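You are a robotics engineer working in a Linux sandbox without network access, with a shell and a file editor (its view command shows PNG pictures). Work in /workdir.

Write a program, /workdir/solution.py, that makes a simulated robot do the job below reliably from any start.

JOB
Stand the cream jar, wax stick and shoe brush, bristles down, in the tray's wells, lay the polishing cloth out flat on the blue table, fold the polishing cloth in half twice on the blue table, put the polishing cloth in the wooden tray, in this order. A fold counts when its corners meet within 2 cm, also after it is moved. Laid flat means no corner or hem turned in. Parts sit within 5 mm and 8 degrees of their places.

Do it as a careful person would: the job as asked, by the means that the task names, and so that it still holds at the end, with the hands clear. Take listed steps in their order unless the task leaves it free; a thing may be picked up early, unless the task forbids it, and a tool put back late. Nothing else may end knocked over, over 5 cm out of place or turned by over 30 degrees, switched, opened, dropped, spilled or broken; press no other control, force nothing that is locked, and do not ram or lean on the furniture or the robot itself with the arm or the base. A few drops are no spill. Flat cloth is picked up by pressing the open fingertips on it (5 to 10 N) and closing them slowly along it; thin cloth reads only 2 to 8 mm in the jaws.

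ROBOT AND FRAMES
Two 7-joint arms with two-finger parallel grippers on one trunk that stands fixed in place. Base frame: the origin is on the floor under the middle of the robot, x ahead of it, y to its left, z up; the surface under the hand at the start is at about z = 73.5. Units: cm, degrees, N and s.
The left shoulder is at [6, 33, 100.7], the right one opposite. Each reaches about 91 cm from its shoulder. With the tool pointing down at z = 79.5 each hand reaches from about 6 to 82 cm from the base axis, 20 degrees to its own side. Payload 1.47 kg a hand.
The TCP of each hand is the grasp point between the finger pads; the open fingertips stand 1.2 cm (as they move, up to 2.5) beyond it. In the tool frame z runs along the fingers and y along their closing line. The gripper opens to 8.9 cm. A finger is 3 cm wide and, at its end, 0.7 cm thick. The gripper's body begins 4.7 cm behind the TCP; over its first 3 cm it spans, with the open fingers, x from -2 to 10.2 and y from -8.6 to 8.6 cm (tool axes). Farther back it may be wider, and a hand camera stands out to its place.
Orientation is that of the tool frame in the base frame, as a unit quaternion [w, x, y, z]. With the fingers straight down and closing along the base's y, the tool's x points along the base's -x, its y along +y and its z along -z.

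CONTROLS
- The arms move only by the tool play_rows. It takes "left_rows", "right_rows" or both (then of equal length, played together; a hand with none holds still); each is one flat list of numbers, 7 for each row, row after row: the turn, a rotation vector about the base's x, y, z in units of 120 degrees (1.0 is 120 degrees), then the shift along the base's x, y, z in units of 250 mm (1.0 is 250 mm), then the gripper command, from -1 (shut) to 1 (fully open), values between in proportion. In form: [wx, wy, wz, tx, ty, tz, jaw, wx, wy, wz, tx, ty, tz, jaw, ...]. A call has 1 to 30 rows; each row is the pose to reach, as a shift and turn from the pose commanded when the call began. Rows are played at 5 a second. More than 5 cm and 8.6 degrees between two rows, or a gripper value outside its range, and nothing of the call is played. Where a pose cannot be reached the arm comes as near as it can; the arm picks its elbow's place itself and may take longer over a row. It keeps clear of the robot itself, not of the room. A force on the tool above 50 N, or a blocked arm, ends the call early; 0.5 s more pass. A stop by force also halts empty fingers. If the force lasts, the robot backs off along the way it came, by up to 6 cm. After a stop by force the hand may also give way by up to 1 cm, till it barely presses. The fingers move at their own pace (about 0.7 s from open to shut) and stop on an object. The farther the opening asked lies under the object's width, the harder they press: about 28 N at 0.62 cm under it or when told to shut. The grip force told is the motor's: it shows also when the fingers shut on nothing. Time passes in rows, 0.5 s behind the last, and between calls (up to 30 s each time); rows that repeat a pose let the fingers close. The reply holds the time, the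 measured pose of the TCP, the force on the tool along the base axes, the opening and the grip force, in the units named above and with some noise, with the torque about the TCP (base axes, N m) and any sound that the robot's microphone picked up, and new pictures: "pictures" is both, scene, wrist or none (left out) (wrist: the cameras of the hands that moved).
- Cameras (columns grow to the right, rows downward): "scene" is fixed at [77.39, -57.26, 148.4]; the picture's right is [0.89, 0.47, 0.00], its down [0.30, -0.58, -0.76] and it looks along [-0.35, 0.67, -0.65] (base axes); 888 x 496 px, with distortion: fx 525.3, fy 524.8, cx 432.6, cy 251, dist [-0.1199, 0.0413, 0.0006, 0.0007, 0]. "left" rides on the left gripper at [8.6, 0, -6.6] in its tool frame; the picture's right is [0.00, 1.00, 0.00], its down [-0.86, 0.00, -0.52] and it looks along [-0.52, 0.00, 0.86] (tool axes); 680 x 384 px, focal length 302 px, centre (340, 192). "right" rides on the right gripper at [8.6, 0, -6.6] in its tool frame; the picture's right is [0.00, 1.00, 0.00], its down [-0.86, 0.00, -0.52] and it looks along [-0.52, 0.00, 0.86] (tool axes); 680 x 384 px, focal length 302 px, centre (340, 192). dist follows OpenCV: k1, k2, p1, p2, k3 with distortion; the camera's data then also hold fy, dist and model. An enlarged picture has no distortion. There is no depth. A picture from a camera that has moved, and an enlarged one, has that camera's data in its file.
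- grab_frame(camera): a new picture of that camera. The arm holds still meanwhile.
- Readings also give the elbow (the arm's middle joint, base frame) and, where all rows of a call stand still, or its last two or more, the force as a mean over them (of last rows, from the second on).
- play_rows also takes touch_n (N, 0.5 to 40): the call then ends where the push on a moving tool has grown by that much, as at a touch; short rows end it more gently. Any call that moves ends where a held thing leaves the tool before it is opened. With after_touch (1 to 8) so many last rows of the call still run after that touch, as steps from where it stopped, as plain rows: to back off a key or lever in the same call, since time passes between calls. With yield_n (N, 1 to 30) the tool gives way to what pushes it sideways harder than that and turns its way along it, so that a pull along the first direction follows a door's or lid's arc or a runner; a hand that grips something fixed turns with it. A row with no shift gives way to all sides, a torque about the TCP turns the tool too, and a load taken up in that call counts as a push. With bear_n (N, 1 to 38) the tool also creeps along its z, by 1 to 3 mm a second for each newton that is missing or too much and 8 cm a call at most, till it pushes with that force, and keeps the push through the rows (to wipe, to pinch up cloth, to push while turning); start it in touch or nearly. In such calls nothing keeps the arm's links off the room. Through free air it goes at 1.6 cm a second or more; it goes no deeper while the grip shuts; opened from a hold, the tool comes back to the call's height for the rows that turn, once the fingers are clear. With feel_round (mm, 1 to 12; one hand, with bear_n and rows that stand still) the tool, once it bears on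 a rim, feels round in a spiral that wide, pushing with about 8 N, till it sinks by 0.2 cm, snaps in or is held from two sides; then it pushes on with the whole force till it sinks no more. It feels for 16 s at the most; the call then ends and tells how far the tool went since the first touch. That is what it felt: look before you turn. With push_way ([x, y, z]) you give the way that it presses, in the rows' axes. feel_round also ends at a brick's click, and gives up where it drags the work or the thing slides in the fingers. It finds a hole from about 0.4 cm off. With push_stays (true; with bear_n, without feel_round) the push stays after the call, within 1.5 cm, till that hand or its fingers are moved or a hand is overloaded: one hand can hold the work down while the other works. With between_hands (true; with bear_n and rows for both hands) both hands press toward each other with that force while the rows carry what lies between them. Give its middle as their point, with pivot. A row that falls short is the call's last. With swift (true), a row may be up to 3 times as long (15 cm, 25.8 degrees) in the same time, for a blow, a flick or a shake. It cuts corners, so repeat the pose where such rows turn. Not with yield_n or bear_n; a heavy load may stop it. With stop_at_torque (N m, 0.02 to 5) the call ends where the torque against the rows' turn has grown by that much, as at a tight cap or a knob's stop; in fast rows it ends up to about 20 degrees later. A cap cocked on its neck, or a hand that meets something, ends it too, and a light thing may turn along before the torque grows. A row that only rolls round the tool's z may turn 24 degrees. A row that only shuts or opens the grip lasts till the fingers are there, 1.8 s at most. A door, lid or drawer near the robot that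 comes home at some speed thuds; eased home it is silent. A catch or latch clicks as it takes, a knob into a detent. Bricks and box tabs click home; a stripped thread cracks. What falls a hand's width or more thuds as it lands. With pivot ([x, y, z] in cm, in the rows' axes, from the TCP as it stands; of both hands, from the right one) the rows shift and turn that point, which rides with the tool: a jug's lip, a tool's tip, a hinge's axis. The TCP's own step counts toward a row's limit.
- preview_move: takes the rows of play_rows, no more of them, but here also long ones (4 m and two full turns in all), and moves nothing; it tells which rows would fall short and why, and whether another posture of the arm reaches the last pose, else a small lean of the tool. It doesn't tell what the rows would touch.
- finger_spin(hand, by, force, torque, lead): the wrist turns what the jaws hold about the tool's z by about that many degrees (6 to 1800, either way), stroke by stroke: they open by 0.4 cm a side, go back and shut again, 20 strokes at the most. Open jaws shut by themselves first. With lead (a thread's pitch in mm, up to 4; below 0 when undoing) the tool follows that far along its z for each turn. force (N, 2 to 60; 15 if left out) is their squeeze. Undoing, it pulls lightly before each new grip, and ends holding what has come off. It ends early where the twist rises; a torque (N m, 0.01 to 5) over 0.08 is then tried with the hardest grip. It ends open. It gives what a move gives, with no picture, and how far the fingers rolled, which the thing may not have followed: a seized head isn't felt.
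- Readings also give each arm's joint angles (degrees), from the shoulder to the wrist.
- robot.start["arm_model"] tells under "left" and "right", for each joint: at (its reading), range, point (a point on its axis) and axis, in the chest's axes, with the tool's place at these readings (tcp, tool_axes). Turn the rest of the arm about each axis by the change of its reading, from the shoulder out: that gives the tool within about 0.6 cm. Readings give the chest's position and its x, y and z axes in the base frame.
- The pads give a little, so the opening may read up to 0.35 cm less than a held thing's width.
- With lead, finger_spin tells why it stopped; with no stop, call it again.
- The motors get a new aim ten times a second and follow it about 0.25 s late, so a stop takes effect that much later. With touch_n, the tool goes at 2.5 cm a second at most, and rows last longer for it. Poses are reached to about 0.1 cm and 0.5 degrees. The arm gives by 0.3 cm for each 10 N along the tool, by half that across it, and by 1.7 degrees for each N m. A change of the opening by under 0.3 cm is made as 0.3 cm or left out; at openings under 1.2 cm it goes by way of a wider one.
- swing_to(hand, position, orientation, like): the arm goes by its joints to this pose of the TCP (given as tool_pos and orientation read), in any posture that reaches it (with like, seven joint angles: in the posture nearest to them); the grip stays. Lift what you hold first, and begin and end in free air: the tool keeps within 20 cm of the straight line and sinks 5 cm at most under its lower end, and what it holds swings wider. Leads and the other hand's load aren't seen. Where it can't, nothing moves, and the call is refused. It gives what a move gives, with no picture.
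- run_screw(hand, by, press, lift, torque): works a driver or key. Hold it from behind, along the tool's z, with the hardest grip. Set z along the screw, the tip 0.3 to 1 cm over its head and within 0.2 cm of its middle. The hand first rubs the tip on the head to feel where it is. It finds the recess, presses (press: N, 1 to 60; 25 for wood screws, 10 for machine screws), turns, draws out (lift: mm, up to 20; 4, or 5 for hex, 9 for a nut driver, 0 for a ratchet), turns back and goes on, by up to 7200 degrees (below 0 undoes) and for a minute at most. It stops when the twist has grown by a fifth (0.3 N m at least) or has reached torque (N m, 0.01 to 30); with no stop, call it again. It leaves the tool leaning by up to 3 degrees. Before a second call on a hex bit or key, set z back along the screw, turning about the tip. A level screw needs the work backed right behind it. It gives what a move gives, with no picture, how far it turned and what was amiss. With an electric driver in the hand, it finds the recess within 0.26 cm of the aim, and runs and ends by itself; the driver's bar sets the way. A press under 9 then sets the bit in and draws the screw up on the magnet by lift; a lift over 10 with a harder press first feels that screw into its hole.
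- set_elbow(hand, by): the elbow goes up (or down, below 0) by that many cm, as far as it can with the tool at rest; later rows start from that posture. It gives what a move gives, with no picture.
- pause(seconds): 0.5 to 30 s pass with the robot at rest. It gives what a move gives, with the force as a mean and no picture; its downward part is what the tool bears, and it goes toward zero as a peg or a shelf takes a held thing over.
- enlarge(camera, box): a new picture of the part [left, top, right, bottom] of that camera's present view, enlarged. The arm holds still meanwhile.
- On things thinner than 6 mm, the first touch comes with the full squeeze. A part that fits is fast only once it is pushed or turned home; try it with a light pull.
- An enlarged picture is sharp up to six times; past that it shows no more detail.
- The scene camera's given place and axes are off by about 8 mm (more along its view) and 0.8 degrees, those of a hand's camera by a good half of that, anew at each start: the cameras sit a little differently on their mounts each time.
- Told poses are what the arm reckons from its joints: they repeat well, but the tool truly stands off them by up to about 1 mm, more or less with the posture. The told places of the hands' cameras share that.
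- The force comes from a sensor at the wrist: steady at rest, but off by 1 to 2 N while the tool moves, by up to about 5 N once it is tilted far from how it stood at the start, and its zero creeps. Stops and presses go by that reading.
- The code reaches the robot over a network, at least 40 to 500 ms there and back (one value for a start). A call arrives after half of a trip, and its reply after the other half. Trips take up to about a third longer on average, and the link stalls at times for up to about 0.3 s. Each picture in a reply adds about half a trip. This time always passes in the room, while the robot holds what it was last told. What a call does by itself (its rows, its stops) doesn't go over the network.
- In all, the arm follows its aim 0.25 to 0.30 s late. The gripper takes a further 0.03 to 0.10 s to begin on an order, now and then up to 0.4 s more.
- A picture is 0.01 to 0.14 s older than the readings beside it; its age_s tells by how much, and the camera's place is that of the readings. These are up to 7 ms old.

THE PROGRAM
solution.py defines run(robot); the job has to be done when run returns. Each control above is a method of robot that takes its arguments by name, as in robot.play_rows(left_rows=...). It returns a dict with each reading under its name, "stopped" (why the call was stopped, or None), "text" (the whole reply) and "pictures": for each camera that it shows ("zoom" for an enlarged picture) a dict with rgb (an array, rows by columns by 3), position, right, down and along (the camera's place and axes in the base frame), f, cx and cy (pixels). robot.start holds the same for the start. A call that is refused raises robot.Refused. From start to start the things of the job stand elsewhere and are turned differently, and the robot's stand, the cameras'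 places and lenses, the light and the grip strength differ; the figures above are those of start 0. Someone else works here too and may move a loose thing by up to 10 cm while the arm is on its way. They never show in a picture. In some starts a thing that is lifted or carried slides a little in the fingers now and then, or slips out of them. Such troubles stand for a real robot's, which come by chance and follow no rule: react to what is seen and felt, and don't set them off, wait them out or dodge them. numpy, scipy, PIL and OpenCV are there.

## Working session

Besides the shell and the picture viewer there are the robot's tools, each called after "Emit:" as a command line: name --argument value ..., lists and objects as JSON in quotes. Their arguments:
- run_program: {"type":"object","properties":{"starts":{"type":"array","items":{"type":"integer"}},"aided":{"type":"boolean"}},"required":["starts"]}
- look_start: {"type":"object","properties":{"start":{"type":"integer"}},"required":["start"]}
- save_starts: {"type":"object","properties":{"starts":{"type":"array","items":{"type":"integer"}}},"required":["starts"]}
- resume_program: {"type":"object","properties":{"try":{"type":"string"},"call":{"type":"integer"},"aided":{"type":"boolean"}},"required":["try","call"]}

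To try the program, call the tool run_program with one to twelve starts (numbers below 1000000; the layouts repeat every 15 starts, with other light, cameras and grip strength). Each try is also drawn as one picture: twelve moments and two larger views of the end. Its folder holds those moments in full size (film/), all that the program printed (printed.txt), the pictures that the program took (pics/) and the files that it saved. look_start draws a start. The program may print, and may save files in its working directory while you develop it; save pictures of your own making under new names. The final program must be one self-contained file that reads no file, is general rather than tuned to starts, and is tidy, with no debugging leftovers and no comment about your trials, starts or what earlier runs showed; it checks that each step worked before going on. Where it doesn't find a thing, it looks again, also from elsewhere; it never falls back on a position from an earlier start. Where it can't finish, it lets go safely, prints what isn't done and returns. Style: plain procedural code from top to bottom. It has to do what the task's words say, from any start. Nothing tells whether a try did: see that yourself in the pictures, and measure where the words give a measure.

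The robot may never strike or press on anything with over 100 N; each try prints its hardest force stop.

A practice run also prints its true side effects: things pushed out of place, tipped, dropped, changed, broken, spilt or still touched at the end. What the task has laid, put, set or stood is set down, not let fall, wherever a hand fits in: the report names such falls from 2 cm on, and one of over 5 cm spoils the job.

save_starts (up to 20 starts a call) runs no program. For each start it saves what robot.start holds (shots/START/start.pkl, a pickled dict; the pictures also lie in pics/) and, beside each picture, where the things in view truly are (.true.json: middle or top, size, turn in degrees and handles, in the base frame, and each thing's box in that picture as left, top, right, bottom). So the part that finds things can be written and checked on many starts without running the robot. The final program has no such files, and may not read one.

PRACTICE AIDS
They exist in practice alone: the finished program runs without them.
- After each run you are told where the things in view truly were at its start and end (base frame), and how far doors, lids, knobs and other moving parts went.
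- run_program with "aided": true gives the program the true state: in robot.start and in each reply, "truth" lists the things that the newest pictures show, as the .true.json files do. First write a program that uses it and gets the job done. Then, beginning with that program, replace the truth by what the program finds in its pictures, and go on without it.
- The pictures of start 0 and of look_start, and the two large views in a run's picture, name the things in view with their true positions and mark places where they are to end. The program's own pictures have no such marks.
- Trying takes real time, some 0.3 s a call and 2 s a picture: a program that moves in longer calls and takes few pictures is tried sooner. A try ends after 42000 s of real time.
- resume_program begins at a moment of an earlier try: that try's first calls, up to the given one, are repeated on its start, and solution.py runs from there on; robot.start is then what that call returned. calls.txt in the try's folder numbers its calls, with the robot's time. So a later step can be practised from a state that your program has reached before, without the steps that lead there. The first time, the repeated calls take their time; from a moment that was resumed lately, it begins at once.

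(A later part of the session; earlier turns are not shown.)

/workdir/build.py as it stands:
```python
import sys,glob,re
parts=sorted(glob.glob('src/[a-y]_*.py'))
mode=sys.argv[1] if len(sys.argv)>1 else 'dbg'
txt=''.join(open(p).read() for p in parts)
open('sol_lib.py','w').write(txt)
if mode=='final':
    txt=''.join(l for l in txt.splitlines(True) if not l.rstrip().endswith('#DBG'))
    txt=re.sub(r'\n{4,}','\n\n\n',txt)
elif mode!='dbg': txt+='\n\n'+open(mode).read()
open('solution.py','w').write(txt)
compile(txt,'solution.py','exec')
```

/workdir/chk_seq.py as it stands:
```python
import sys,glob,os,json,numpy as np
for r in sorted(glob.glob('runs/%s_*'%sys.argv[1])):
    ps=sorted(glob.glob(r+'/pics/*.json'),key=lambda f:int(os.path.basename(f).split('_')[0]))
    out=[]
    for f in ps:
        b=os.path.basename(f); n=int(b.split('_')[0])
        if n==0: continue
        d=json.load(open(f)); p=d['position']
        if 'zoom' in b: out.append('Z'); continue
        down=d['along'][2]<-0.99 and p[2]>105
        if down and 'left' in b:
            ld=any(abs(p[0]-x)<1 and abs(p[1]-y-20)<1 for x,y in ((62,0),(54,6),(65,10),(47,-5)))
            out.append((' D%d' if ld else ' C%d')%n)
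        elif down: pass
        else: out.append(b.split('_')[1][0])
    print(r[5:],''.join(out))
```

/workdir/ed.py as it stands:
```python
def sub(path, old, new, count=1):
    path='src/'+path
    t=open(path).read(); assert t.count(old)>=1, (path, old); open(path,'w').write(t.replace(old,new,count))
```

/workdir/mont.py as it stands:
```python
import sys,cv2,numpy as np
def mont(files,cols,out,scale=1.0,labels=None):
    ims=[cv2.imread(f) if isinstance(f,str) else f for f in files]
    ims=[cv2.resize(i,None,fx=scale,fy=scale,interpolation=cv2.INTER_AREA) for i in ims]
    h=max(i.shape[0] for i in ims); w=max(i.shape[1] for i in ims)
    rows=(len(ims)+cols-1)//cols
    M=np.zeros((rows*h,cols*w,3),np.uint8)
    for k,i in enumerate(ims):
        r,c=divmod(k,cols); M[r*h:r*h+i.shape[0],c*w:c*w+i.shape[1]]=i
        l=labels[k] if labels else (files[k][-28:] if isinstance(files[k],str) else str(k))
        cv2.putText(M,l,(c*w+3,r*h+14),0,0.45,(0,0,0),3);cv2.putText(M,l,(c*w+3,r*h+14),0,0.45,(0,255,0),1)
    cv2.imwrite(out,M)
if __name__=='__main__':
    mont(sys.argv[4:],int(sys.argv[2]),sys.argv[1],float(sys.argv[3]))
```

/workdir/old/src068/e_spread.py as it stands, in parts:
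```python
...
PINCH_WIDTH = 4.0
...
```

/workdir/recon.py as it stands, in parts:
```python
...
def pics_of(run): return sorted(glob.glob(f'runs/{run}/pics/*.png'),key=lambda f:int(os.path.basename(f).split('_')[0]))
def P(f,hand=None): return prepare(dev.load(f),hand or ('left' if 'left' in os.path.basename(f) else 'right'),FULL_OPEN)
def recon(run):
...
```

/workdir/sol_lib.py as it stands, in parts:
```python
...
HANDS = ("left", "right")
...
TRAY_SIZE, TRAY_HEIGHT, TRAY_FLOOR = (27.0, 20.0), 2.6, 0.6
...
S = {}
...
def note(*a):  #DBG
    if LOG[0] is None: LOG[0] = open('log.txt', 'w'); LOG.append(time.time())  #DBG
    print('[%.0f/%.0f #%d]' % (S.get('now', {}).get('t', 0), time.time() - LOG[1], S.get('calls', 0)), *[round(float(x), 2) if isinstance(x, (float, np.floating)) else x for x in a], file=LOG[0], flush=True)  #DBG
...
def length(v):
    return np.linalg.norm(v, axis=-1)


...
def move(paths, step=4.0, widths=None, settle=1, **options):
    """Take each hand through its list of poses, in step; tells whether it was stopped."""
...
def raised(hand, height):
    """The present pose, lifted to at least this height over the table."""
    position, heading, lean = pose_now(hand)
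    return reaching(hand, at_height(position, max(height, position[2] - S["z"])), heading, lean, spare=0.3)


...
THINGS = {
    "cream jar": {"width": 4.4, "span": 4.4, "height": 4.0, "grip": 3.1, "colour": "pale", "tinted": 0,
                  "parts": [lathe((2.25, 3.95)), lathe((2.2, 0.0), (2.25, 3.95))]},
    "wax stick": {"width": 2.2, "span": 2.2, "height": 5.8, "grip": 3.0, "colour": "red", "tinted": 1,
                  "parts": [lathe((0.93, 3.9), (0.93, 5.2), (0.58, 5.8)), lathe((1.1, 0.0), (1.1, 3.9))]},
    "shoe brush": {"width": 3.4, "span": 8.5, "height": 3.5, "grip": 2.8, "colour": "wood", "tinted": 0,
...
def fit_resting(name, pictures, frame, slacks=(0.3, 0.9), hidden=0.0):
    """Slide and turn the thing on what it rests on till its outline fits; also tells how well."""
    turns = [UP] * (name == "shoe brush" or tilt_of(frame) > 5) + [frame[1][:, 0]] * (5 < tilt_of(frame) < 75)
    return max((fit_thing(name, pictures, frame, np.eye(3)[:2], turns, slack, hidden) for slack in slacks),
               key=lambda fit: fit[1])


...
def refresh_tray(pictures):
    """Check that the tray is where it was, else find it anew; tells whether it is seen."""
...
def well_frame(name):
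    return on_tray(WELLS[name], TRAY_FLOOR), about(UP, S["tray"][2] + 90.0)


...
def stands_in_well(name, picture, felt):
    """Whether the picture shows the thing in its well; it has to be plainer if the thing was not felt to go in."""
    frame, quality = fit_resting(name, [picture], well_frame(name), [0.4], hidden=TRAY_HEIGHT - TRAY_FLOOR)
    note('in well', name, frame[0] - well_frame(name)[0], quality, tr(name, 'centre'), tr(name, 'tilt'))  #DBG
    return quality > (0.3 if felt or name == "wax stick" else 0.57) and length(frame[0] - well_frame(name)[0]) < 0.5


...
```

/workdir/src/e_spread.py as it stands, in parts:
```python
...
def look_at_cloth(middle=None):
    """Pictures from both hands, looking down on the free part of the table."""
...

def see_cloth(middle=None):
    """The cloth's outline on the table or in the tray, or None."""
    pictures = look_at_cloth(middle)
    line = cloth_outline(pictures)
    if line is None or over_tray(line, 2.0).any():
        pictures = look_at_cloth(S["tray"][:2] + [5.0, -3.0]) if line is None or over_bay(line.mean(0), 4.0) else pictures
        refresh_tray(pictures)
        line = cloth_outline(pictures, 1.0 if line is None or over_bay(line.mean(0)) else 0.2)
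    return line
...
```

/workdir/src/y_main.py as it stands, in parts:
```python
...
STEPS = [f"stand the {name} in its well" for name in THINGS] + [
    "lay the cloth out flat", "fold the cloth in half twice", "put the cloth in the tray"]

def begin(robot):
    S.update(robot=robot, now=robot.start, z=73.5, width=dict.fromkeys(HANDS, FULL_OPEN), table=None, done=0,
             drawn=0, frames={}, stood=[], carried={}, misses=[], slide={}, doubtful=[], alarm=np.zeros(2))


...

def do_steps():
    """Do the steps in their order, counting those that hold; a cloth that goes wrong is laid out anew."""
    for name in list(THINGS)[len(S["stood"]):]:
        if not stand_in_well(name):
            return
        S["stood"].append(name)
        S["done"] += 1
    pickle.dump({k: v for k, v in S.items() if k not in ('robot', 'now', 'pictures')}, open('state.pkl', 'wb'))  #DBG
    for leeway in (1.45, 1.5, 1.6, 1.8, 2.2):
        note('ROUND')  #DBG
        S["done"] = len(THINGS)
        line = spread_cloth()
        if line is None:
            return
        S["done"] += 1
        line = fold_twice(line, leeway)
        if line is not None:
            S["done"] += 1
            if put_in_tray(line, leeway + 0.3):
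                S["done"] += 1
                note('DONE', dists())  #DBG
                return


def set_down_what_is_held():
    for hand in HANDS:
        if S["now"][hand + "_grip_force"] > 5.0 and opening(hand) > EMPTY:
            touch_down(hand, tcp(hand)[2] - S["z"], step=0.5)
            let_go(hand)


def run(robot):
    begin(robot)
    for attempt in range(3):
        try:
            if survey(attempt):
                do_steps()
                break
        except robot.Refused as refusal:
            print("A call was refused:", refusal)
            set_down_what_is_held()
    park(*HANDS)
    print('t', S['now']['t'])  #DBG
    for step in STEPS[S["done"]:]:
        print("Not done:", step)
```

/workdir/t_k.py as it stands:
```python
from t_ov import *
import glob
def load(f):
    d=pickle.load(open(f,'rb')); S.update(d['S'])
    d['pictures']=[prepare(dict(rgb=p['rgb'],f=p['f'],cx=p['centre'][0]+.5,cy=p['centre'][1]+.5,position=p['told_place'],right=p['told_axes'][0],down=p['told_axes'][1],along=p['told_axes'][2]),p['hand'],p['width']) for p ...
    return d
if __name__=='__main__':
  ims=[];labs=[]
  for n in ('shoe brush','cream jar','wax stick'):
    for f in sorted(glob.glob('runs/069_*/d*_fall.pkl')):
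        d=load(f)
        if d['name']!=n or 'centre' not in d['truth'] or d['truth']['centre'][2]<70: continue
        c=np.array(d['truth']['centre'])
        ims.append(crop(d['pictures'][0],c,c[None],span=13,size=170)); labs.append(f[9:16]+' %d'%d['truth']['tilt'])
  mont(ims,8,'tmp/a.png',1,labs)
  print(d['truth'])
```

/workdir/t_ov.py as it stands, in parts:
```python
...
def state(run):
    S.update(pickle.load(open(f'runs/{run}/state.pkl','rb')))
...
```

```bash
cd /workdir && cat > t_end.py <<'EOF'
from recon import *
import sys
from multiprocessing import Pool
def one(run):
    recon(run)
    fs=[f for f in pics_of(run) if 'left' in f or 'right' in f]
    allf=pics_of(run)
    zi=[i for i,f in enumerate(allf) if 'zoom' in f][-2:]
    out=run
    for tag,ps in (('end',[P(allf[i-1]) for i in zi]),('empty',[P(f) for f in allf[3:5]])):
        refresh_tray(ps)
        out+=' | '+tag
        for name in THINGS:
            out+='  '
            for p in ps:
                fr,q=fit_resting(name,[p],well_frame(name),[0.4],hidden=TRAY_HEIGHT-TRAY_FLOOR)
                out+=' %.2f/%.1f'%(q,length(fr[0]-well_frame(name)[0]))
    return out
if __name__=='__main__':
    runs=[r[5:] for k in ('097','098','099') for r in sorted(glob.glob('runs/%s_*'%k))]
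    with Pool(4) as pool:
        for o in pool.imap(one,runs): print(o,flush=True)
EOF
nproc; timeout 560 python3 t_end.py | grep '|'
```

```text
2
097_start117 | end   0.71/0.1 0.96/0.1   0.75/0.1 0.88/0.1   0.80/0.1 0.37/0.1 | empty   0.15/0.2 0.07/0.2   0.05/0.5 0.05/0.2   0.94/0.2 0.33/0.3
097_start118 | end   0.76/0.2 0.97/0.2   0.69/0.1 1.00/0.1   0.56/0.1 0.83/0.3 | empty   0.17/0.2 0.08/0.2   0.09/0.4 0.05/0.1   0.34/0.2 0.00/0.4
097_start119 | end   0.80/0.1 0.94/0.1   0.71/0.2 0.91/0.1   0.63/0.1 0.92/0.3 | empty   0.19/0.1 0.07/0.2   0.09/0.3 0.05/0.1   0.57/0.3 0.00/0.0
097_start120 | end   0.66/0.0 0.90/0.0   0.79/0.1 1.00/0.1   0.37/0.1 0.95/0.1 | empty   0.15/0.2 0.12/0.2   0.06/0.2 0.05/0.1   0.36/0.2 0.00/0.4
097_start121 | end   0.94/0.0 0.87/0.1   0.62/0.1 0.88/0.0   0.66/0.1 0.83/0.2 | empty   0.15/0.1 0.05/0.2   0.09/0.2 0.04/0.0   0.52/0.2 0.00/0.0
097_start122 | end   0.88/0.1 0.94/0.1   0.90/0.0 0.97/0.1   0.41/0.0 0.52/0.2 | empty   0.15/0.2 0.06/0.2   0.09/0.3 0.16/0.1   0.42/0.2 0.00/0.4
097_start123 | end   0.90/0.1 0.84/0.2   0.60/0.2 0.91/0.0   0.80/0.1 0.97/0.3 | empty   0.04/0.1 0.05/0.1   0.09/0.2 0.05/0.1   0.41/0.2 0.36/0.2
097_start124 | end   0.76/0.1 0.78/0.1   0.76/0.2 0.81/0.0   0.39/0.1 0.86/0.3 | empty   0.18/0.1 0.12/0.1   0.08/0.2 0.05/0.2   0.46/0.2 0.00/0.0
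097_start125 | end   0.65/0.1 0.91/0.1   0.78/0.1 1.00/0.0   0.40/0.1 0.79/0.2 | empty   0.15/0.1 0.09/0.2   0.08/0.2 0.04/0.1   0.32/0.2 0.30/0.3
097_start126 | end   0.84/0.1 0.81/0.1   0.65/0.0 0.87/0.1   0.58/0.2 0.73/0.1 | empty   0.15/0.2 0.06/0.2   0.09/0.3 0.05/0.1   0.61/0.2 0.00/0.4
097_start127 | end   0.74/0.0 0.94/0.1   0.69/0.1 0.76/0.2   0.63/0.1 0.33/0.2 | empty   0.15/0.2 0.08/0.2   0.08/0.3 0.06/0.1   0.49/0.1 0.00/0.3
097_start128 | end   0.85/0.0 0.93/0.1   0.66/0.1 1.00/0.1   1.00/0.2 0.61/0.1 | empty   0.15/0.2 0.06/0.2   0.09/0.3 0.05/0.1   0.89/0.2 0.00/0.3
098_start126 | end   0.78/0.0 0.89/0.0   0.84/0.2 0.84/0.2   0.40/0.1 0.53/0.2 | empty   0.16/0.2 0.07/0.2   0.08/0.2 0.06/0.1   0.43/0.1 0.00/0.3
098_start129 | end   0.91/0.2 0.70/0.1   0.69/0.1 0.95/0.0   0.74/0.0 0.86/0.2 | empty   0.15/0.2 0.18/0.3   0.06/0.3 0.13/0.1   0.51/0.2 0.00/0.2
098_start130 | end   0.87/0.1 0.83/0.1   0.80/0.2 0.93/0.1   0.43/0.2 0.30/0.2 | empty   0.16/0.2 0.05/0.2   0.08/0.2 0.07/0.1   0.34/0.1 0.00/0.3
098_start131 | end   0.69/0.1 0.95/0.1   0.77/0.1 0.97/0.1   0.38/0.0 0.76/0.2 | empty   0.16/0.2 0.10/0.2   0.05/0.4 0.07/0.1   0.44/0.1 0.00/0.4
098_start132 | end   0.71/0.2 1.00/0.1   0.74/0.2 0.94/0.1   0.71/0.2 0.78/0.3 | empty   0.15/0.2 0.07/0.1   0.08/0.2 0.05/0.2   0.30/0.1 0.00/0.3
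098_start133 | end   0.78/0.1 0.94/0.1   0.66/0.1 0.96/0.2   0.63/0.1 0.54/0.1 | empty   0.15/0.2 0.28/0.2   0.07/0.3 0.05/0.1   0.89/0.2 0.52/0.3
098_start134 | end   0.72/0.0 0.91/0.1   0.82/0.1 0.98/0.2   0.59/0.1 0.69/0.2 | empty   0.21/0.1 0.08/0.1   0.09/0.2 0.06/0.1   0.38/0.2 0.00/0.0
098_start135 | end   0.86/0.0 0.89/0.2   0.69/0.1 0.82/0.1   0.38/0.1 0.40/0.2 | empty   0.15/0.2 0.09/0.2   0.06/0.2 0.06/0.1   0.28/0.3 0.00/0.4
098_start136 | end   0.92/0.1 0.73/0.1   0.77/0.1 0.95/0.1   0.39/0.0 0.52/0.3 | empty   0.15/0.1 0.03/0.1   0.11/0.3 0.06/0.2   0.42/0.2 0.00/0.0
098_start137 | end   0.72/0.1 0.95/0.0   0.75/0.2 0.94/0.1   0.41/0.2 0.56/0.1 | empty   0.15/0.2 0.07/0.2   0.09/0.4 0.07/0.1   0.60/0.2 0.00/0.3
098_start138 | end   0.90/0.2 0.69/0.0   0.65/0.2 0.89/0.1   0.97/0.1 0.46/0.2 | empty   0.04/0.2 0.04/0.1   0.08/0.2 0.04/0.1   0.35/0.1 0.41/0.1
098_start139 | end   0.88/0.0 0.95/0.0   0.77/0.2 0.88/0.0   0.45/0.0 0.40/0.2 | empty   0.15/0.1 0.11/0.1   0.09/0.2 0.06/0.1   0.52/0.3 0.00/0.0
099_start140 | end   0.81/0.1 0.86/0.0   0.81/0.2 0.89/0.1   0.71/0.1 0.79/0.2 | empty   0.15/0.2 0.08/0.2   0.05/0.2 0.06/0.1   0.37/0.2 0.00/0.3
099_start141 | end   0.85/0.1 0.87/0.1   0.67/0.1 0.96/0.1   0.39/0.1 0.51/0.1 | empty   0.16/0.2 0.08/0.3   0.07/0.2 0.04/0.1   0.58/0.2 0.00/0.1
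099_start142 | end   0.88/0.1 0.91/0.1   0.67/0.1 0.95/0.1   0.40/0.0 0.43/0.2 | empty   0.15/0.2 0.09/0.2   0.09/0.3 0.05/0.1   0.78/0.2 0.66/0.3
099_start143 | end   0.87/0.1 0.97/0.1   0.78/0.2 0.98/0.1   0.39/0.1 0.32/0.2 | empty   0.15/0.2 0.06/0.2   0.06/0.2 0.16/0.1   0.35/0.2 0.00/0.4
099_start144 | end   0.94/0.1 0.87/0.0   0.73/0.1 1.00/0.1   0.49/0.1 0.89/0.2 | empty   0.15/0.2 0.07/0.2   0.07/0.3 0.05/0.1   0.36/0.2 1.00/0.4
099_start145 | end   0.67/0.0 0.95/0.1   0.48/0.2 0.93/0.1   0.94/0.3 0.88/0.2 | empty   0.16/0.2 0.27/0.2   0.06/0.2 0.05/0.2   0.35/0.2 0.33/0.4
099_start146 | end   0.71/0.2 1.00/0.1   0.75/0.2 0.96/0.0   0.43/0.3 0.71/0.1 | empty   0.17/0.2 0.17/0.1   0.07/0.2 0.06/0.1   0.50/0.2 0.00/0.2
099_start147 | end   0.67/0.1 0.91/0.1   0.83/0.1 0.93/0.0   0.97/0.1 0.68/0.2 | empty   0.16/0.2 0.14/0.2   0.06/0.2 0.06/0.1   0.50/0.2 0.29/0.4
099_start148 | end   0.69/0.1 0.93/0.0   0.82/0.1 0.93/0.1   0.40/0.1 0.50/0.2 | empty   0.15/0.1 0.07/0.2   0.08/0.3 0.11/0.1   0.27/0.1 0.00/0.4
099_start149 | end   0.01/0.7 0.00/0.0   0.02/0.6 0.01/0.1   0.00/0.0 0.01/0.8 | empty   0.17/0.1 0.05/0.2   0.09/0.2 0.05/0.1   0.43/0.2 0.00/0.0
099_start150 | end   0.68/0.0 0.90/0.1   0.78/0.1 0.95/0.1   0.83/0.1 0.86/0.1 | empty   0.17/0.2 0.08/0.2   0.08/0.2 0.12/0.1   0.69/0.2 0.00/0.4
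099_start151 | end   0.91/0.1 0.76/0.0   0.77/0.1 1.00/0.1   0.38/0.1 0.37/0.1 | empty   0.16/0.1 0.03/0.2   0.19/0.2 0.04/0.1   0.45/0.3 0.00/0.3
```

```bash
cd /workdir && cat > tmp/e.py <<'EOF'
from ed import sub
sub('e_spread.py','''def see_cloth(middle=None):''','''def look_at_tray():
    return look_at_cloth(S["tray"][:2] + [5.0, -3.0])


def see_cloth(middle=None):''')
sub('e_spread.py','''pictures = look_at_cloth(S["tray"][:2] + [5.0, -3.0]) if line''','''pictures = look_at_tray() if line''')
sub('y_main.py','''def set_down_what_is_held():''','''def spoilt_steps():
    """The steps whose thing was stood in its well but no longer shows there."""
    pictures = look_at_tray()
    refresh_tray(pictures)
    return [step for name, step in zip(S["stood"], STEPS)
            if not any(stands_in_well(name, picture, True) for picture in pictures)]


def set_down_what_is_held():''')
sub('y_main.py','''    begin(robot)
    for attempt''','''    begin(robot)
    spoilt = []
    for attempt''')
sub('y_main.py','''                do_steps()
''','''                do_steps()
                spoilt = spoilt_steps()
''')
sub('y_main.py','''for step in STEPS[S["done"]:]:''','''for step in spoilt + STEPS[S["done"]:]:''')
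EOF
PYTHONPATH=. python3 tmp/e.py && python3 - <<'EOF'
import pickle,base64
st=pickle.load(open('/workdir/runs/099_start149/state.pkl','rb'))
st={k:v for k,v in st.items() if k not in ('robot','now','pictures')}
print(st.keys())
open('/workdir/tmp/tail.py','w').write('''
import base64
STATE=%r
def survey(attempt):
    S.update(pickle.loads(base64.b64decode(STATE)))
    S["width"]=dict.fromkeys(HANDS,2.0)
    note('resume')
    move({own: [raised(own, 8.0)] for own in HANDS}, step=1.0, widths=dict.fromkeys(HANDS, PINCH_WIDTH))
    return True
''' % base64.b64encode(pickle.dumps(st)))
EOF
python3 build.py tmp/tail.py
```

```text
dict_keys(['z', 'table', 'mount', 'width', 'done', 'drawn', 'carried', 'misses', 'slide', 'doubtful', 'alarm', 'cast', 'tray', 'edge', 'stood', 'frames'])
```

Emit:
resume_program --try "099_start149" --call 218

```text
start 149: the program ran to its end; ended at 893 s after 205 calls; force stops 0; side effects: none; picture: runs/102_start149/film.png
truly, at the start (base frame, cm): shoe brush middle [73.4, 25.8, 75.2], turned -177.0 degrees; cream jar middle [74.3, 32.4, 75.5], turned 174.0 degrees; wax stick middle [66.2, -4.9, 76.4], turned 50.0 degrees; polishing cloth middle [75.0, 0.0, 75.8], its own corners [[72.2, 10.0, 73.6], [72.5, -1.1, 73.6], [84.3, -7.2, 75.3], [70.6, 2.5, 73.7]], 17% lying open; blue table top [59.0, 5.5, 73.5], turned 0.0 degrees; wooden tray top [48.5, 25.0, 74.1], turned -90.0 degrees; ninth strap end middle [58.6, -33.8, 82.3], turned to 125.0 degrees (shut 0.0, open 125.0); guide plate middle [29.0, 64.5, 75.3], turned -90.0 degrees; top plate middle [37.2, 64.5, 75.8], turned -90.0 degrees; medium punch middle [33.2, 49.0, 76.5], turned -90.0 degrees; eighth strap end middle [58.6, -40.2, 82.3],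 turned to 125.0 degrees (shut 0.0, open 125.0); medium punch middle [37.6, 49.0, 76.5], turned -90.0 degrees; small punch middle [35.4, 45.0, 76.5], turned -90.0 degrees; moulded upper middle [61.2, -37.1, 78.1], turned 0.0 degrees; large punch middle [42.0, 49.0, 76.5], turned -90.0 degrees; small punch middle [39.8, 45.0, 76.5], turned -90.0 degrees
truly, at the end (base frame, cm): shoe brush middle [61.9, 29.8, 75.8], turned -90.0 degrees; cream jar middle [61.8, 21.9, 76.1], turned 173.0 degrees; wax stick middle [61.7, 17.1, 77.0], turned -40.0 degrees; polishing cloth middle [48.9, 25.4, 74.6], its own corners [[42.4, 32.7, 74.8], [42.1, 32.3, 74.3], [41.9, 32.5, 74.5], [42.0, 32.6, 74.8]], 26% lying open; blue table top [59.0, 5.5, 73.5], turned 0.0 degrees; wooden tray top [48.5, 25.0, 74.1], turned -90.0 degrees; small punch middle [35.4, 45.0, 76.5], turned -90.0 degrees; small punch middle [39.8, 45.0, 76.5], turned -90.0 degrees; medium punch middle [37.6, 49.0, 76.5], turned -90.0 degrees; small punch middle [44.2, 45.0, 76.5], turned -90.0 degrees; medium punch middle [33.2, 49.0, 76.5], turned -90.0 degrees; large punch middle [42.0, 49.0, 76.5], turned -90.0 degrees; medium punch middle [46.4, 49.0, 76.5], turned -90.0 degrees; medium punch middle [48.6, 45.0, 76.5], turned -90.0 degrees; punch rack middle [42.0, 47.0, 74.6], turned -90.0 degrees; small punch middle [50.8, 49.0, 76.5], turned -90.0 degrees
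truly, parts that move: ninth strap end turns from 0 (shut) to 125 (open) degrees: 125 at the start, 125 to 125 on the way, 125 at the end; eighth strap end turns from 0 (shut) to 125 (open) degrees: 125 at the start, 125 to 125 on the way, 125 at the end; first strap end turns from 0 (shut) to 125 (open) degrees: 125 at the start, 125 to 125 on the way, 125 at the end; second strap end turns from 0 (shut) to 125 (open) degrees: 125 at the start, 125 to 125 on the way, 125 at the end; third strap end turns from 0 (shut) to 125 (open) degrees: 125 at the start, 125 to 125 on the way, 125 at the end; fourth strap end turns from 0 (shut) to 125 (open) degrees: 125 at the start, 125 to 125 on the way, 125 at the end; fifth strap end turns from 0 (shut) to 125 (open) degrees: 125 at the start, 125 to 125 on the way, 125 at the end; seventh strap end turns from 0 (shut) to 125 (open) degrees: 125 at the start, 125 to 125 on the way, 125 at the end
t 892.9
```

```bash
cd /workdir && python3 build.py final && md5sum solution.py && grep -v "snap\|bare\|touched\|unwind" runs/102_start149/log.txt | cut -c1-200 | head -120; python3 chk_seq.py 102
```

```text
daf5777ca3163e62dca7bd1252f97272  solution.py
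[498/0 #0] resume
[500/9 #1] ROUND
[503/17 #4] LOOK None
[503/18 #4] choices (4.5, [(array([60., -6.]), 56), (array([ 52., -18.]), -31)], 10.0)
[521/46 #10] closed (0.29, 28.2, np.float64(5.4)) (0.23, 28.2, np.float64(6.8))
[522/54 #11] lifted ('left', 0.29, 27.4) ('right', 0.23, 28.0)
[522/54 #11] LAY (10.0, 0.0, 33.0) ['left', 'right']
[531/88 #14] taut 15.81 0.29 0.23
[553/158 #23] LOOK None
[553/158 #23] choices (18.3, [(array([46.,  8.]), -3), (array([ 47., -15.]), 10)], 38.0)
[569/180 #29] closed (0.23, 25.2, np.float64(7.2)) (0.23, 21.9, np.float64(7.2))
[571/185 #30] lifted ('left', 0.23, 25.4) ('right', 0.23, 21.6)
[571/185 #30] LAY (38.0, 0.0, 33.0) ['left', 'right']
[579/214 #33] taut 21.06 0.23 0.23
[596/268 #41] LOOK None
[596/268 #41] flat? 2.0 846.63 [29.58 29.3  28.78 28.4 ] 0.6 0.6 [0.57 0.04 0.36 0.63]
[596/268 #41] flat? 0.0 846.63 [29.58 29.3  28.78 28.4 ] 0.6 0.6 [0.57 0.04 0.36 0.63]
[596/268 #41] crease -23.33 [52.81 -6.17] 28.28
[624/320 #47] closed (0.23, 27.9, np.float64(5.8)) (0.23, 27.8, np.float64(6.3))
[626/327 #48] lifted ('left', 0.23, 27.5) ('right', 0.23, 28.1)
[630/344 #49] ('DIST', [0.0, 0.0, 0.0, 0.0, 0.0, 0.0])
[637/372 #50] ('DIST', [0.0, 0.0, 0.0, 0.0, 0.0, 0.0])
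[647/386 #56] LOOK None
[647/390 #58] neat? 1.45 [False, False]
[647/390 #58] folded? 1 15.15 30.16 441.84 ('DIST', [0.0, 0.0, 0.0, 0.0, 0.0, 0.0])
[647/394 #60] folded? 1 15.15 30.16 441.84 ('DIST', [0.0, 0.0, 0.0, 0.0, 0.0, 0.0])
[647/396 #60] at edge? [40.12  1.04] [ 67.37 -11.87] -25.34 34.02 -5.81
[647/396 #60] ends None None
[673/420 #66] slid [ 1.7 -0.1  3.6] None 25.34
[680/430 #70] LOOK None
[680/430 #70] folded? 1 15.05 29.98 422.69 ('DIST', [0.0, 0.0, 0.0, 0.0, 0.0, 0.0])
[680/431 #70] at edge? [32.25 -2.96] [62.23 -3.24] -0.54 34.02 -5.81
[687/435 #73] edge 32.49 30 30
[687/435 #73] edge 32.62 30 30
[687/435 #73] ends {'left': array([32.49,  2.74]), 'right': array([32.62, -8.66])} 0.12
[700/452 #77] arms {'left': 32.0, 'right': 32.0} ([129.6, 36.1, -58.8, 156.0, 14.1, -4.1, 154.2], [-2.91, 15.21, 122.82]) ([-49.0, -35.8, 109.1, 165.2, -18.1, -12.6, 176.3], [-2.4, -15.8, 123.4])
[704/475 #78] closed (0.29, array([-0.7, -0.2,  3.4]), 20.7) (0.29, array([-0.5,  0.6,  3.5]), 9.1)
[706/486 #79] lifted (0.29, array([ 0.4, -0.1,  0.4]), 20.3) (0.29, array([0.4, 0.6, 0.3]), 8.6)
[706/494 #82] flap left 0.0
[706/497 #83] flap right 0.0
[712/522 #84] ('DIST', [0.0, 0.0, 0.0, 0.0, 0.0, 0.0])
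[712/529 #86] far end 55.1 -3.45 None
[719/562 #87] ('DIST', [0.0, 0.0, 0.0, 0.0, 0.0, 0.0])
[740/592 #94] LOOK None
[740/595 #96] neat? 1.45 [False, False]
[740/595 #96] folded? 2 15.11 15.43 226.08 ('DIST', [0.0, 0.0, 0.0, 0.0, 0.0, 0.0])
[740/599 #98] folded? 2 15.11 15.43 226.08 ('DIST', [0.0, 0.0, 0.0, 0.0, 0.0, 0.0])
[740/601 #98] ends None None
[773/684 #105] slid [2.4 0.5 5.9] None -179.06
[778/695 #109] LOOK None
[778/696 #109] folded? 2 15.31 15.38 225.36 ('DIST', [0.0, 0.0, 0.0, 0.0, 0.0, 0.0])
[778/697 #109] at edge? [32.   -3.37] [47.38 -3.14] 0.86 34.02 -5.81
[785/702 #112] edge 32.24 30 30
[785/702 #112] edge 32.27 30 30
[785/702 #112] ends {'left': array([32.24,  2.33]), 'right': array([32.27, -9.07])} 0.42
[803/736 #118] slid [-0.6 -0.7  4.5] 0.42 -0.86
[809/747 #122] LOOK None
[809/747 #122] folded? 2 15.3 15.4 226.59 ('DIST', [0.0, 0.0, 0.0, 0.0, 0.0, 0.0])
[809/748 #122] at edge? [32.2  -3.15] [47.6  -3.15] 0.0 34.02 -5.81
[816/753 #125] edge 32.61 30 30
[816/753 #125] edge 32.52 30 30
[816/753 #125] ends {'left': array([32.61,  2.55]), 'right': array([32.52, -8.85])} 0.1
[830/777 #129] arms {'left': 32.0, 'right': 32.0} ([131.0, 37.8, -56.0, 154.0, 34.9, -2.5, 137.7], [-4.01, 14.9, 122.11]) ([-49.0, -33.7, 113.7, 166.3, -0.6, -12.4, 162.3], [-2.18, -16.31, 123.9])
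[834/807 #130] closed (0.4, array([-0.9, -0.1,  5.3]), 27.9) (0.43, array([-0.8,  0.1,  6.7]), 27.6)
[836/823 #131] lifted (0.4, array([ 0.5, -0.3,  0.7]), 27.8) (0.4, array([ 0.9, -0.1, -0.2]), 28.0)
[836/835 #134] flap left 0.0
[836/839 #135] flap right 0.0
[842/869 #136] ('DIST', [0.0, 0.0, 0.0, 0.0, 0.0, 0.0])
[848/907 #137] ('DIST', [0.0, 0.0, 0.0, 0.0, 0.0, 0.0])
[848/917 #139] tray [51.97 24.99 -0.2 ] 0.76
[854/964 #140] ('DIST', [0.0, 0.0, 0.0, 0.0, 0.0, 0.0])
[873/996 #146] LOOK None
[878/1000 #149] LOOK None
[878/1000 #149] tray [52.06 24.99  0.06] 0.83
[878/1004 #151] neat? 1.75 [False, False]
[878/1004 #151] folded? 2 15.16 15.29 224.64 ('DIST', [0.0, 0.0, 0.0, 0.0, 0.0, 0.0])
[878/1008 #153] DONE ('DIST', [0.0, 0.0, 0.0, 0.0, 0.0, 0.0])
[887/1011 #156] LOOK None
[887/1011 #156] tray [52.06 24.97  0.02] 0.82
[887/1011 #156] in well cream jar [ 0.07 -0.03  0.  ] 0.7 None None
[887/1011 #156] in well wax stick [-0.08 -0.13  0.  ] 0.77 None None
[887/1011 #156] in well shoe brush [0.06 0.04 0.  ] 1.0 None None
102_start149  C265l C287l C307lss C326 C328ZZZZ C334ZZZZr C350ZZlrlrlrslrs C383 C385ZZZZ C391ZZZZr C407ZZlrr C423ZZlrlrlrsslrs C456 C460 C462ZZZZ C468ZZ C473
```

```bash
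cd /workdir && md5sum solution.py && diff old/solution099.py solution.py; python3 - <<'EOF'
import pickle,base64
st=pickle.load(open('/workdir/runs/099_start149/state.pkl','rb'))
st={k:v for k,v in st.items() if k not in ('robot','now','pictures')}
open('/workdir/tmp/tail.py','w').write('''
import base64
STATE=%r
def survey(attempt):
    S.update(pickle.loads(base64.b64decode(STATE)))
    note('resume')
    return True
''' % base64.b64encode(pickle.dumps(st)))
EOF
python3 build.py tmp/tail.py
```

```text
daf5777ca3163e62dca7bd1252f97272  solution.py
1330a1331,1334
> def look_at_tray():
>     return look_at_cloth(S["tray"][:2] + [5.0, -3.0])
> 
> 
1336c1340
<         pictures = look_at_cloth(S["tray"][:2] + [5.0, -3.0]) if line is None or over_bay(line.mean(0), 4.0) else pictures
---
>         pictures = look_at_tray() if line is None or over_bay(line.mean(0), 4.0) else pictures
1365c1369,1370
<     on_table = over_table(corner["tip"] + offsets, -2.5)
---
>     spots = corner["tip"] + offsets
>     off_rims = over_table(spots, -2.5) & (over_bay(spots, -2.2) | ~over_tray(spots, 2.2))
1368c1373
<         fitting = offsets[on_table & (sample(depth, (offsets[:, None] + tips) / cell + 100).min(1) >= 0.6)]
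---
>         fitting = offsets[off_rims & (sample(depth, (offsets[:, None] + tips) / cell + 100).min(1) >= 0.6)]
1628c1633
<     """Hold the cloth down with one open hand and stroke this corner outward with the other."""
---
>     """Stroke this corner outward with one open hand; the other holds the cloth down till the first is off it."""
1646c1651,1652
<         move({own: [raised(own, 8.0)] for own in HANDS}, step=1.0, widths=dict.fromkeys(HANDS, PINCH_WIDTH))
---
>         for own in presses:
>             go(own, raised(own, 12.0), step=1.0, settle=0)
2019a2026,2033
> def spoilt_steps():
>     """The steps whose thing was stood in its well but no longer shows there."""
>     pictures = look_at_tray()
>     refresh_tray(pictures)
>     return [step for name, step in zip(S["stood"], STEPS)
>             if not any(stands_in_well(name, picture, True) for picture in pictures)]
> 
> 
2028a2043
>     spoilt = []
2032a2048
>                 spoilt = spoilt_steps()
2038c2054
<     for step in STEPS[S["done"]:]:
---
>     for step in spoilt + STEPS[S["done"]:]:
```

Emit:
resume_program --try "099_start149" --call 223

```text
start 149: the program ran to its end; ended at 1517 s after 445 calls; force stops 0; side effects: none; picture: runs/103_start149/film.png
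truly, at the start (base frame, cm): shoe brush middle [73.4, 25.8, 75.2], turned -177.0 degrees; cream jar middle [74.3, 32.4, 75.5], turned 174.0 degrees; wax stick middle [66.2, -4.9, 76.4], turned 50.0 degrees; polishing cloth middle [75.0, 0.0, 75.8], its own corners [[72.2, 10.0, 73.6], [72.5, -1.1, 73.6], [84.3, -7.2, 75.3], [70.6, 2.5, 73.7]], 17% lying open; blue table top [59.0, 5.5, 73.5], turned 0.0 degrees; wooden tray top [48.5, 25.0, 74.1], turned -90.0 degrees; ninth strap end middle [58.6, -33.8, 82.3], turned to 125.0 degrees (shut 0.0, open 125.0); guide plate middle [29.0, 64.5, 75.3], turned -90.0 degrees; top plate middle [37.2, 64.5, 75.8], turned -90.0 degrees; medium punch middle [33.2, 49.0, 76.5], turned -90.0 degrees; eighth strap end middle [58.6, -40.2, 82.3], turned to 125.0 degrees (shut 0.0, open 125.0); medium punch middle [37.6, 49.0, 76.5], turned -90.0 degrees; small punch middle [35.4, 45.0, 76.5], turned -90.0 degrees; moulded upper middle [61.2, -37.1, 78.1], turned 0.0 degrees; large punch middle [42.0, 49.0, 76.5], turned -90.0 degrees; small punch middle [39.8, 45.0, 76.5], turned -90.0 degrees
truly, at the end (base frame, cm): shoe brush middle [61.9, 29.8, 75.8], turned -90.0 degrees; cream jar middle [61.8, 21.9, 76.1], turned 173.0 degrees; wax stick middle [61.7, 17.1, 77.0], turned -40.0 degrees; polishing cloth middle [55.3, -4.4, 73.8], its own corners [[70.3, 10.1, 73.6], [41.6, 9.8, 73.6], [40.4, -19.1, 73.6], [67.1, -18.4, 74.5]], 95% lying open; blue table top [59.0, 5.5, 73.5], turned 0.0 degrees; wooden tray top [48.5, 25.0, 74.1], turned -90.0 degrees; small punch middle [35.4, 45.0, 76.5], turned -90.0 degrees; small punch middle [39.8, 45.0, 76.5], turned -90.0 degrees; medium punch middle [37.6, 49.0, 76.5],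 turned -90.0 degrees; small punch middle [44.2, 45.0, 76.5], turned -90.0 degrees; medium punch middle [33.2, 49.0, 76.5], turned -90.0 degrees; large punch middle [42.0, 49.0, 76.5], turned -90.0 degrees; medium punch middle [46.4, 49.0, 76.5], turned -90.0 degrees; medium punch middle [48.6, 45.0, 76.5], turned -90.0 degrees; punch rack middle [42.0, 47.0, 74.6], turned -90.0 degrees; small punch middle [50.8, 49.0, 76.5], turned -90.0 degrees
truly, parts that move: ninth strap end turns from 0 (shut) to 125 (open) degrees: 125 at the start, 125 to 125 on the way, 125 at the end; eighth strap end turns from 0 (shut) to 125 (open) degrees: 125 at the start, 125 to 125 on the way, 125 at the end; first strap end turns from 0 (shut) to 125 (open) degrees: 125 at the start, 125 to 125 on the way, 125 at the end; second strap end turns from 0 (shut) to 125 (open) degrees: 125 at the start, 125 to 125 on the way, 125 at the end; third strap end turns from 0 (shut) to 125 (open) degrees: 125 at the start, 125 to 125 on the way, 125 at the end; seventh strap end turns from 0 (shut) to 125 (open) degrees: 125 at the start, 125 to 125 on the way, 125 at the end; fourth strap end turns from 0 (shut) to 125 (open) degrees: 125 at the start, 125 to 125 on the way, 125 at the end; sixth strap end turns from 0 (shut) to 125 (open) degrees: 125 at the start, 125 to 125 on the way, 125 at the end
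t 1516.8
Not done: lay the cloth out flat
Not done: fold the cloth in half twice
Not done: put the cloth in the tray
```

```bash
cd /workdir && python3 build.py final && md5sum solution.py && d=$(ls -d runs/* | tail -1) && echo $d && grep -v "snap\|bare\|unwind\|DIST\|LOOK" $d/log.txt | cut -c1-170 | head -40; tail -5 $d/log.txt
```

```text
daf5777ca3163e62dca7bd1252f97272  solution.py
runs/103_start149
[506/0 #0] resume
[506/0 #0] ROUND
[514/8 #6] tray [52.02 24.98 -0.01] 0.77
[514/9 #6] choices (-7.4, [(array([43., 31.]), -91)], 12.0)
[531/34 #11] touched (array([ 0.03, -0.04,  1.16]), np.float64(1.9))
[534/55 #12] closed (0.59, 4.0, np.float64(10.1))
[536/65 #13] lifted ('left', 0.29, 27.6)
[536/65 #13] LAY (12.0, -6.0, 39.0) ['left']
[562/162 #22] choices (-0.5, [(array([52.,  1.]), 59), (array([72., -1.]), 80)], 10.0)
[576/189 #27] touched (array([ 0.03, -0.02,  0.38]), np.float64(1.0)) (array([0.06, 0.  , 0.39]), np.float64(1.1))
[579/206 #28] closed (0.23, 27.7, np.float64(6.8)) (0.23, 27.9, np.float64(4.1))
[581/217 #29] lifted ('left', 0.23, 28.2) ('right', 0.23, 28.1)
[581/217 #29] LAY (10.0, 0.0, 33.0) ['left', 'right']
[592/285 #32] taut 26.13 0.23 0.23
[612/394 #41] choices (0.3, [(array([68.,  2.]), 3), (array([ 56., -11.]), -30)], 10.0)
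[626/421 #46] touched (array([-0.  , -0.02,  0.66]), np.float64(0.6)) (array([0.03, 0.01, 0.45]), np.float64(1.6))
[629/443 #47] closed (0.85, 7.1, np.float64(4.2)) (0.16, 21.5, np.float64(6.7))
[631/457 #48] lifted ('left', 0.29, 26.3) ('right', 0.16, 21.9)
[642/526 #53] touched (array([0.03, 0.03, 0.47]), np.float64(1.4))
[646/545 #54] closed (0.16, 27.8, np.float64(7.0))
[647/555 #55] lifted ('right', 0.16, 27.8)
[659/625 #60] touched (array([0.04, 0.03, 0.48]), np.float64(1.7))
[662/644 #61] closed (0.2, 26.1, np.float64(6.6))
[664/656 #62] lifted ('right', 0.2, 26.3)
[664/656 #62] LAY (10.0, 0.0, 33.0) ['left', 'right']
[673/715 #65] taut 16.65 0.29 0.2
[695/805 #74] choices (3.1, [(array([53.,  4.]), -9), (array([ 56., -17.]), 16)], 10.0)
[708/828 #79] touched (array([-0.03,  0.02,  0.3 ]), np.float64(1.2)) (array([0.05, 0.04, 0.27]), np.float64(1.3))
[711/839 #80] closed (0.23, 26.6, np.float64(6.3)) (0.23, 28.1, np.float64(6.8))
[713/847 #81] lifted ('left', 0.23, 26.6) ('right', 0.23, 27.7)
[713/847 #81] LAY (10.0, 0.0, 33.0) ['left', 'right']
[719/879 #84] taut 18.47 0.23 0.23
[741/965 #93] choices (25.6, [(array([44.,  4.]), 9), (array([ 48., -17.]), 9)], 38.0)
[754/982 #98] touched (array([ 0.02, -0.  ,  0.23]), np.float64(1.2)) (array([0.01, 0.02, 0.31]), np.float64(1.3))
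[757/996 #99] closed (0.23, 24.6, np.float64(7.8)) (0.23, 27.5, np.float64(6.9))
[759/1006 #100] lifted ('left', 0.23, 24.4) ('right', 0.23, 28.0)
[759/1006 #100] LAY (38.0, 0.0, 33.0) ['left', 'right']
[767/1048 #103] taut 19.67 0.23 0.23
[785/1119 #111] flat? 2.0 837.54 [28.2  29.52 28.93 29.3 ] 0.78 0.77 [0.54 0.45 0.05 0.55]
[785/1119 #111] flat? 0.0 837.54 [28.2  29.52 28.93 29.3 ] 0.78 0.77 [0.54 0.45 0.05 0.55]
[1511/3754 #409] LOOK None
[1511/3754 #409] tray [52.05 24.98 -0.03] 0.84
[1511/3754 #409] in well cream jar [ 0.07 -0.02  0.  ] 0.77 None None
[1511/3754 #409] in well wax stick [-0.08 -0.12  0.  ] 0.84 None None
[1511/3754 #409] in well shoe brush [0.07 0.07 0.  ] 0.87 None None
```

```bash
cd /workdir && d=runs/103_start149; grep -v "snap\|bare\|unwind\|LOOK\|touched\|closed\|lifted\|taut" $d/log.txt | grep -v "^\S* \S* ('DIST" | cut -c1-150 | sed -n 14,90p; python3 chk_seq.py 103; cat chk_lays.py
```

```text
[785/1119 #111] flat? 2.0 837.54 [28.2  29.52 28.93 29.3 ] 0.78 0.77 [0.54 0.45 0.05 0.55]
[785/1119 #111] flat? 0.0 837.54 [28.2  29.52 28.93 29.3 ] 0.78 0.77 [0.54 0.45 0.05 0.55]
[785/1119 #111] crease -21.23 [53.03 -6.86] 28.8
[827/1246 #128] neat? 1.45 [False, False]
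[827/1246 #128] folded? 1 14.81 30.95 435.88 ('DIST', [0.0, 0.0, 0.0, 0.0, 0.0, 0.0])
[827/1247 #128] neat? 1.45 False
[827/1247 #128] ROUND
[834/1250 #131] choices (24.5, [(array([45.,  4.]), 59), (array([67., -5.]), 66)], 10.0)
[853/1304 #138] LAY (10.0, 0.0, 33.0) ['left', 'right']
[880/1470 #150] choices (5.2, [(array([58.,  6.]), -9), (array([ 57., -17.]), -9)], 38.0)
[899/1518 #157] LAY (38.0, 0.0, 33.0) ['left', 'right']
[923/1631 #168] choices (22.0, [(array([50.,  5.]), -4), (array([ 51., -18.]), -7)], 10.0)
[941/1672 #175] LAY (10.0, 0.0, 33.0) ['left', 'right']
[969/1813 #187] choices (21.4, [(array([57.,  5.]), -7), (array([ 56., -18.]), -12)], 38.0)
[987/1875 #194] LAY (38.0, 0.0, 33.0) ['left', 'right']
[1011/2005 #205] choices (2.8, [(array([50.,  3.]), -2), (array([ 50., -16.]), -12)], 10.0)
[1029/2076 #212] LAY (10.0, 0.0, 33.0) ['left', 'right']
[1057/2241 #224] choices (1.2, [(array([57.,  6.]), -28), (array([ 58., -17.]), 1)], 10.0)
[1075/2303 #231] LAY (10.0, 0.0, 33.0) ['left', 'right']
[1101/2438 #243] choices (2.5, [(array([50., -2.]), 39), (array([ 62., -17.]), 41)], 10.0)
[1120/2478 #250] LAY (10.0, 0.0, 33.0) ['left', 'right']
[1147/2608 #262] choices (20.7, [(array([49.,  4.]), 8), (array([ 50., -18.]), 5)], 38.0)
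[1165/2651 #269] LAY (38.0, 0.0, 33.0) ['left', 'right']
[1191/2751 #280] flat? 2.0 843.04 [29.37 26.98 28.81 29.13] 1.33 1.31 [0.67 0.44 0.62 0.37]
[1191/2751 #280] flat? 0.0 843.04 [29.37 26.98 28.81 29.13] 1.33 1.31 [0.67 0.44 0.62 0.37]
[1191/2751 #280] flat? 1.0 843.04 [29.37 26.98 28.81 29.13] 1.33 1.31 [0.67 0.44 0.62 0.37]
[1191/2751 #280] choices (21.6, [(array([65.,  6.]), -2), (array([ 65., -17.]), -1)], 10.0)
[1209/2790 #287] LAY (10.0, 0.0, 33.0) ['left', 'right']
[1238/2907 #299] flat? 2.0 862.12 [29.59 28.93 29.54 29.68] 0.95 1.3 [0.4  0.41 1.37 0.41]
[1263/2969 #307] wiped [-13.7  13.5  13.8] [ 8.  -7.2 22.4]
[1266/2984 #308]    !! stopped in row 8 (right hand): the held thing left the tool; the commanded pose is now the measured one
[1272/2994 #312] choices (27.3, [(array([45.,  4.]), 90), (array([68.,  2.]), 91)], 10.0)
[1292/3037 #319] LAY (10.0, 0.0, 33.0) ['left', 'right']
[1322/3160 #331] flat? 2.0 856.04 [29.65 29.22 29.32 29.46] 0.67 0.73 [0.37 0.56 0.76 0.38]
[1322/3160 #331] choices (23.5, [(array([42.,  5.]), -4), (array([ 41., -18.]), 3)], 10.0)
[1340/3195 #338] LAY (10.0, 0.0, 33.0) ['left', 'right']
[1366/3304 #350] choices (22.7, [(array([48.,  6.]), -8), (array([ 46., -16.]), -6)], 38.0)
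[1384/3344 #357] LAY (38.0, 0.0, 33.0) ['left', 'right']
[1412/3439 #368] flat? 2.0 862.51 [29.34 29.39 29.56 28.82] 1.03 1.4 [1.45 0.49 0.09 0.22]
[1435/3483 #375] wiped [ 7.4 -7.7 -0.2] [-9.6  9.7 22.4]
[1438/3493 #376]    !! stopped in row 9 (left hand): the held thing left the tool; the commanded pose is now the measured one
[1440/3497 #377]    !! stopped in row 5 (right hand): the held thing left the tool; the commanded pose is now the measured one
[1443/3501 #380] choices (20.1, [(array([60.,  9.]), 4), (array([ 64., -12.]), 15)], 10.0)
[1478/3610 #394] LAY (10.0, 0.0, 33.0) ['left', 'right']
[1511/3754 #409] tray [52.05 24.98 -0.03] 0.84
[1511/3754 #409] in well cream jar [ 0.07 -0.02  0.  ] 0.77 None None
[1511/3754 #409] in well wax stick [-0.08 -0.12  0.  ] 0.84 None None
[1511/3754 #409] in well shoe brush [0.07 0.07 0.  ] 0.87 None None
103_start149  C270 C274l C293l C315l C351l C372l C392lss C411 C413ZZZZ C420l C441l C461l C483l C503l C523l C544l C565l C586l C606rs C622l C643l C664l C685ls C699l C726 C731
import sys,glob,os,json,cv2,numpy as np
from mont import mont
r='runs/'+sys.argv[1]; ims=[];ls=[]
for f in sorted(glob.glob(r+'/pics/*left.json'),key=lambda f:int(os.path.basename(f).split('_')[0])):
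    d=json.load(open(f)); p=d['position']; n=int(os.path.basename(f).split('_')[0])
    if d['along'][2]<-0.99 and p[2]>105 and int(sys.argv[2])<=n<=int(sys.argv[3]):
        ims.append(cv2.imread(f[:-4]+'png')[:345,270:615]); ls.append(str(n))
mont(ims,7,sys.argv[4],0.62,ls)
```

```bash
cd /workdir && python3 chk_lays.py 103_start149 260 740 tmp/a.png
```

```text
(no output)
```

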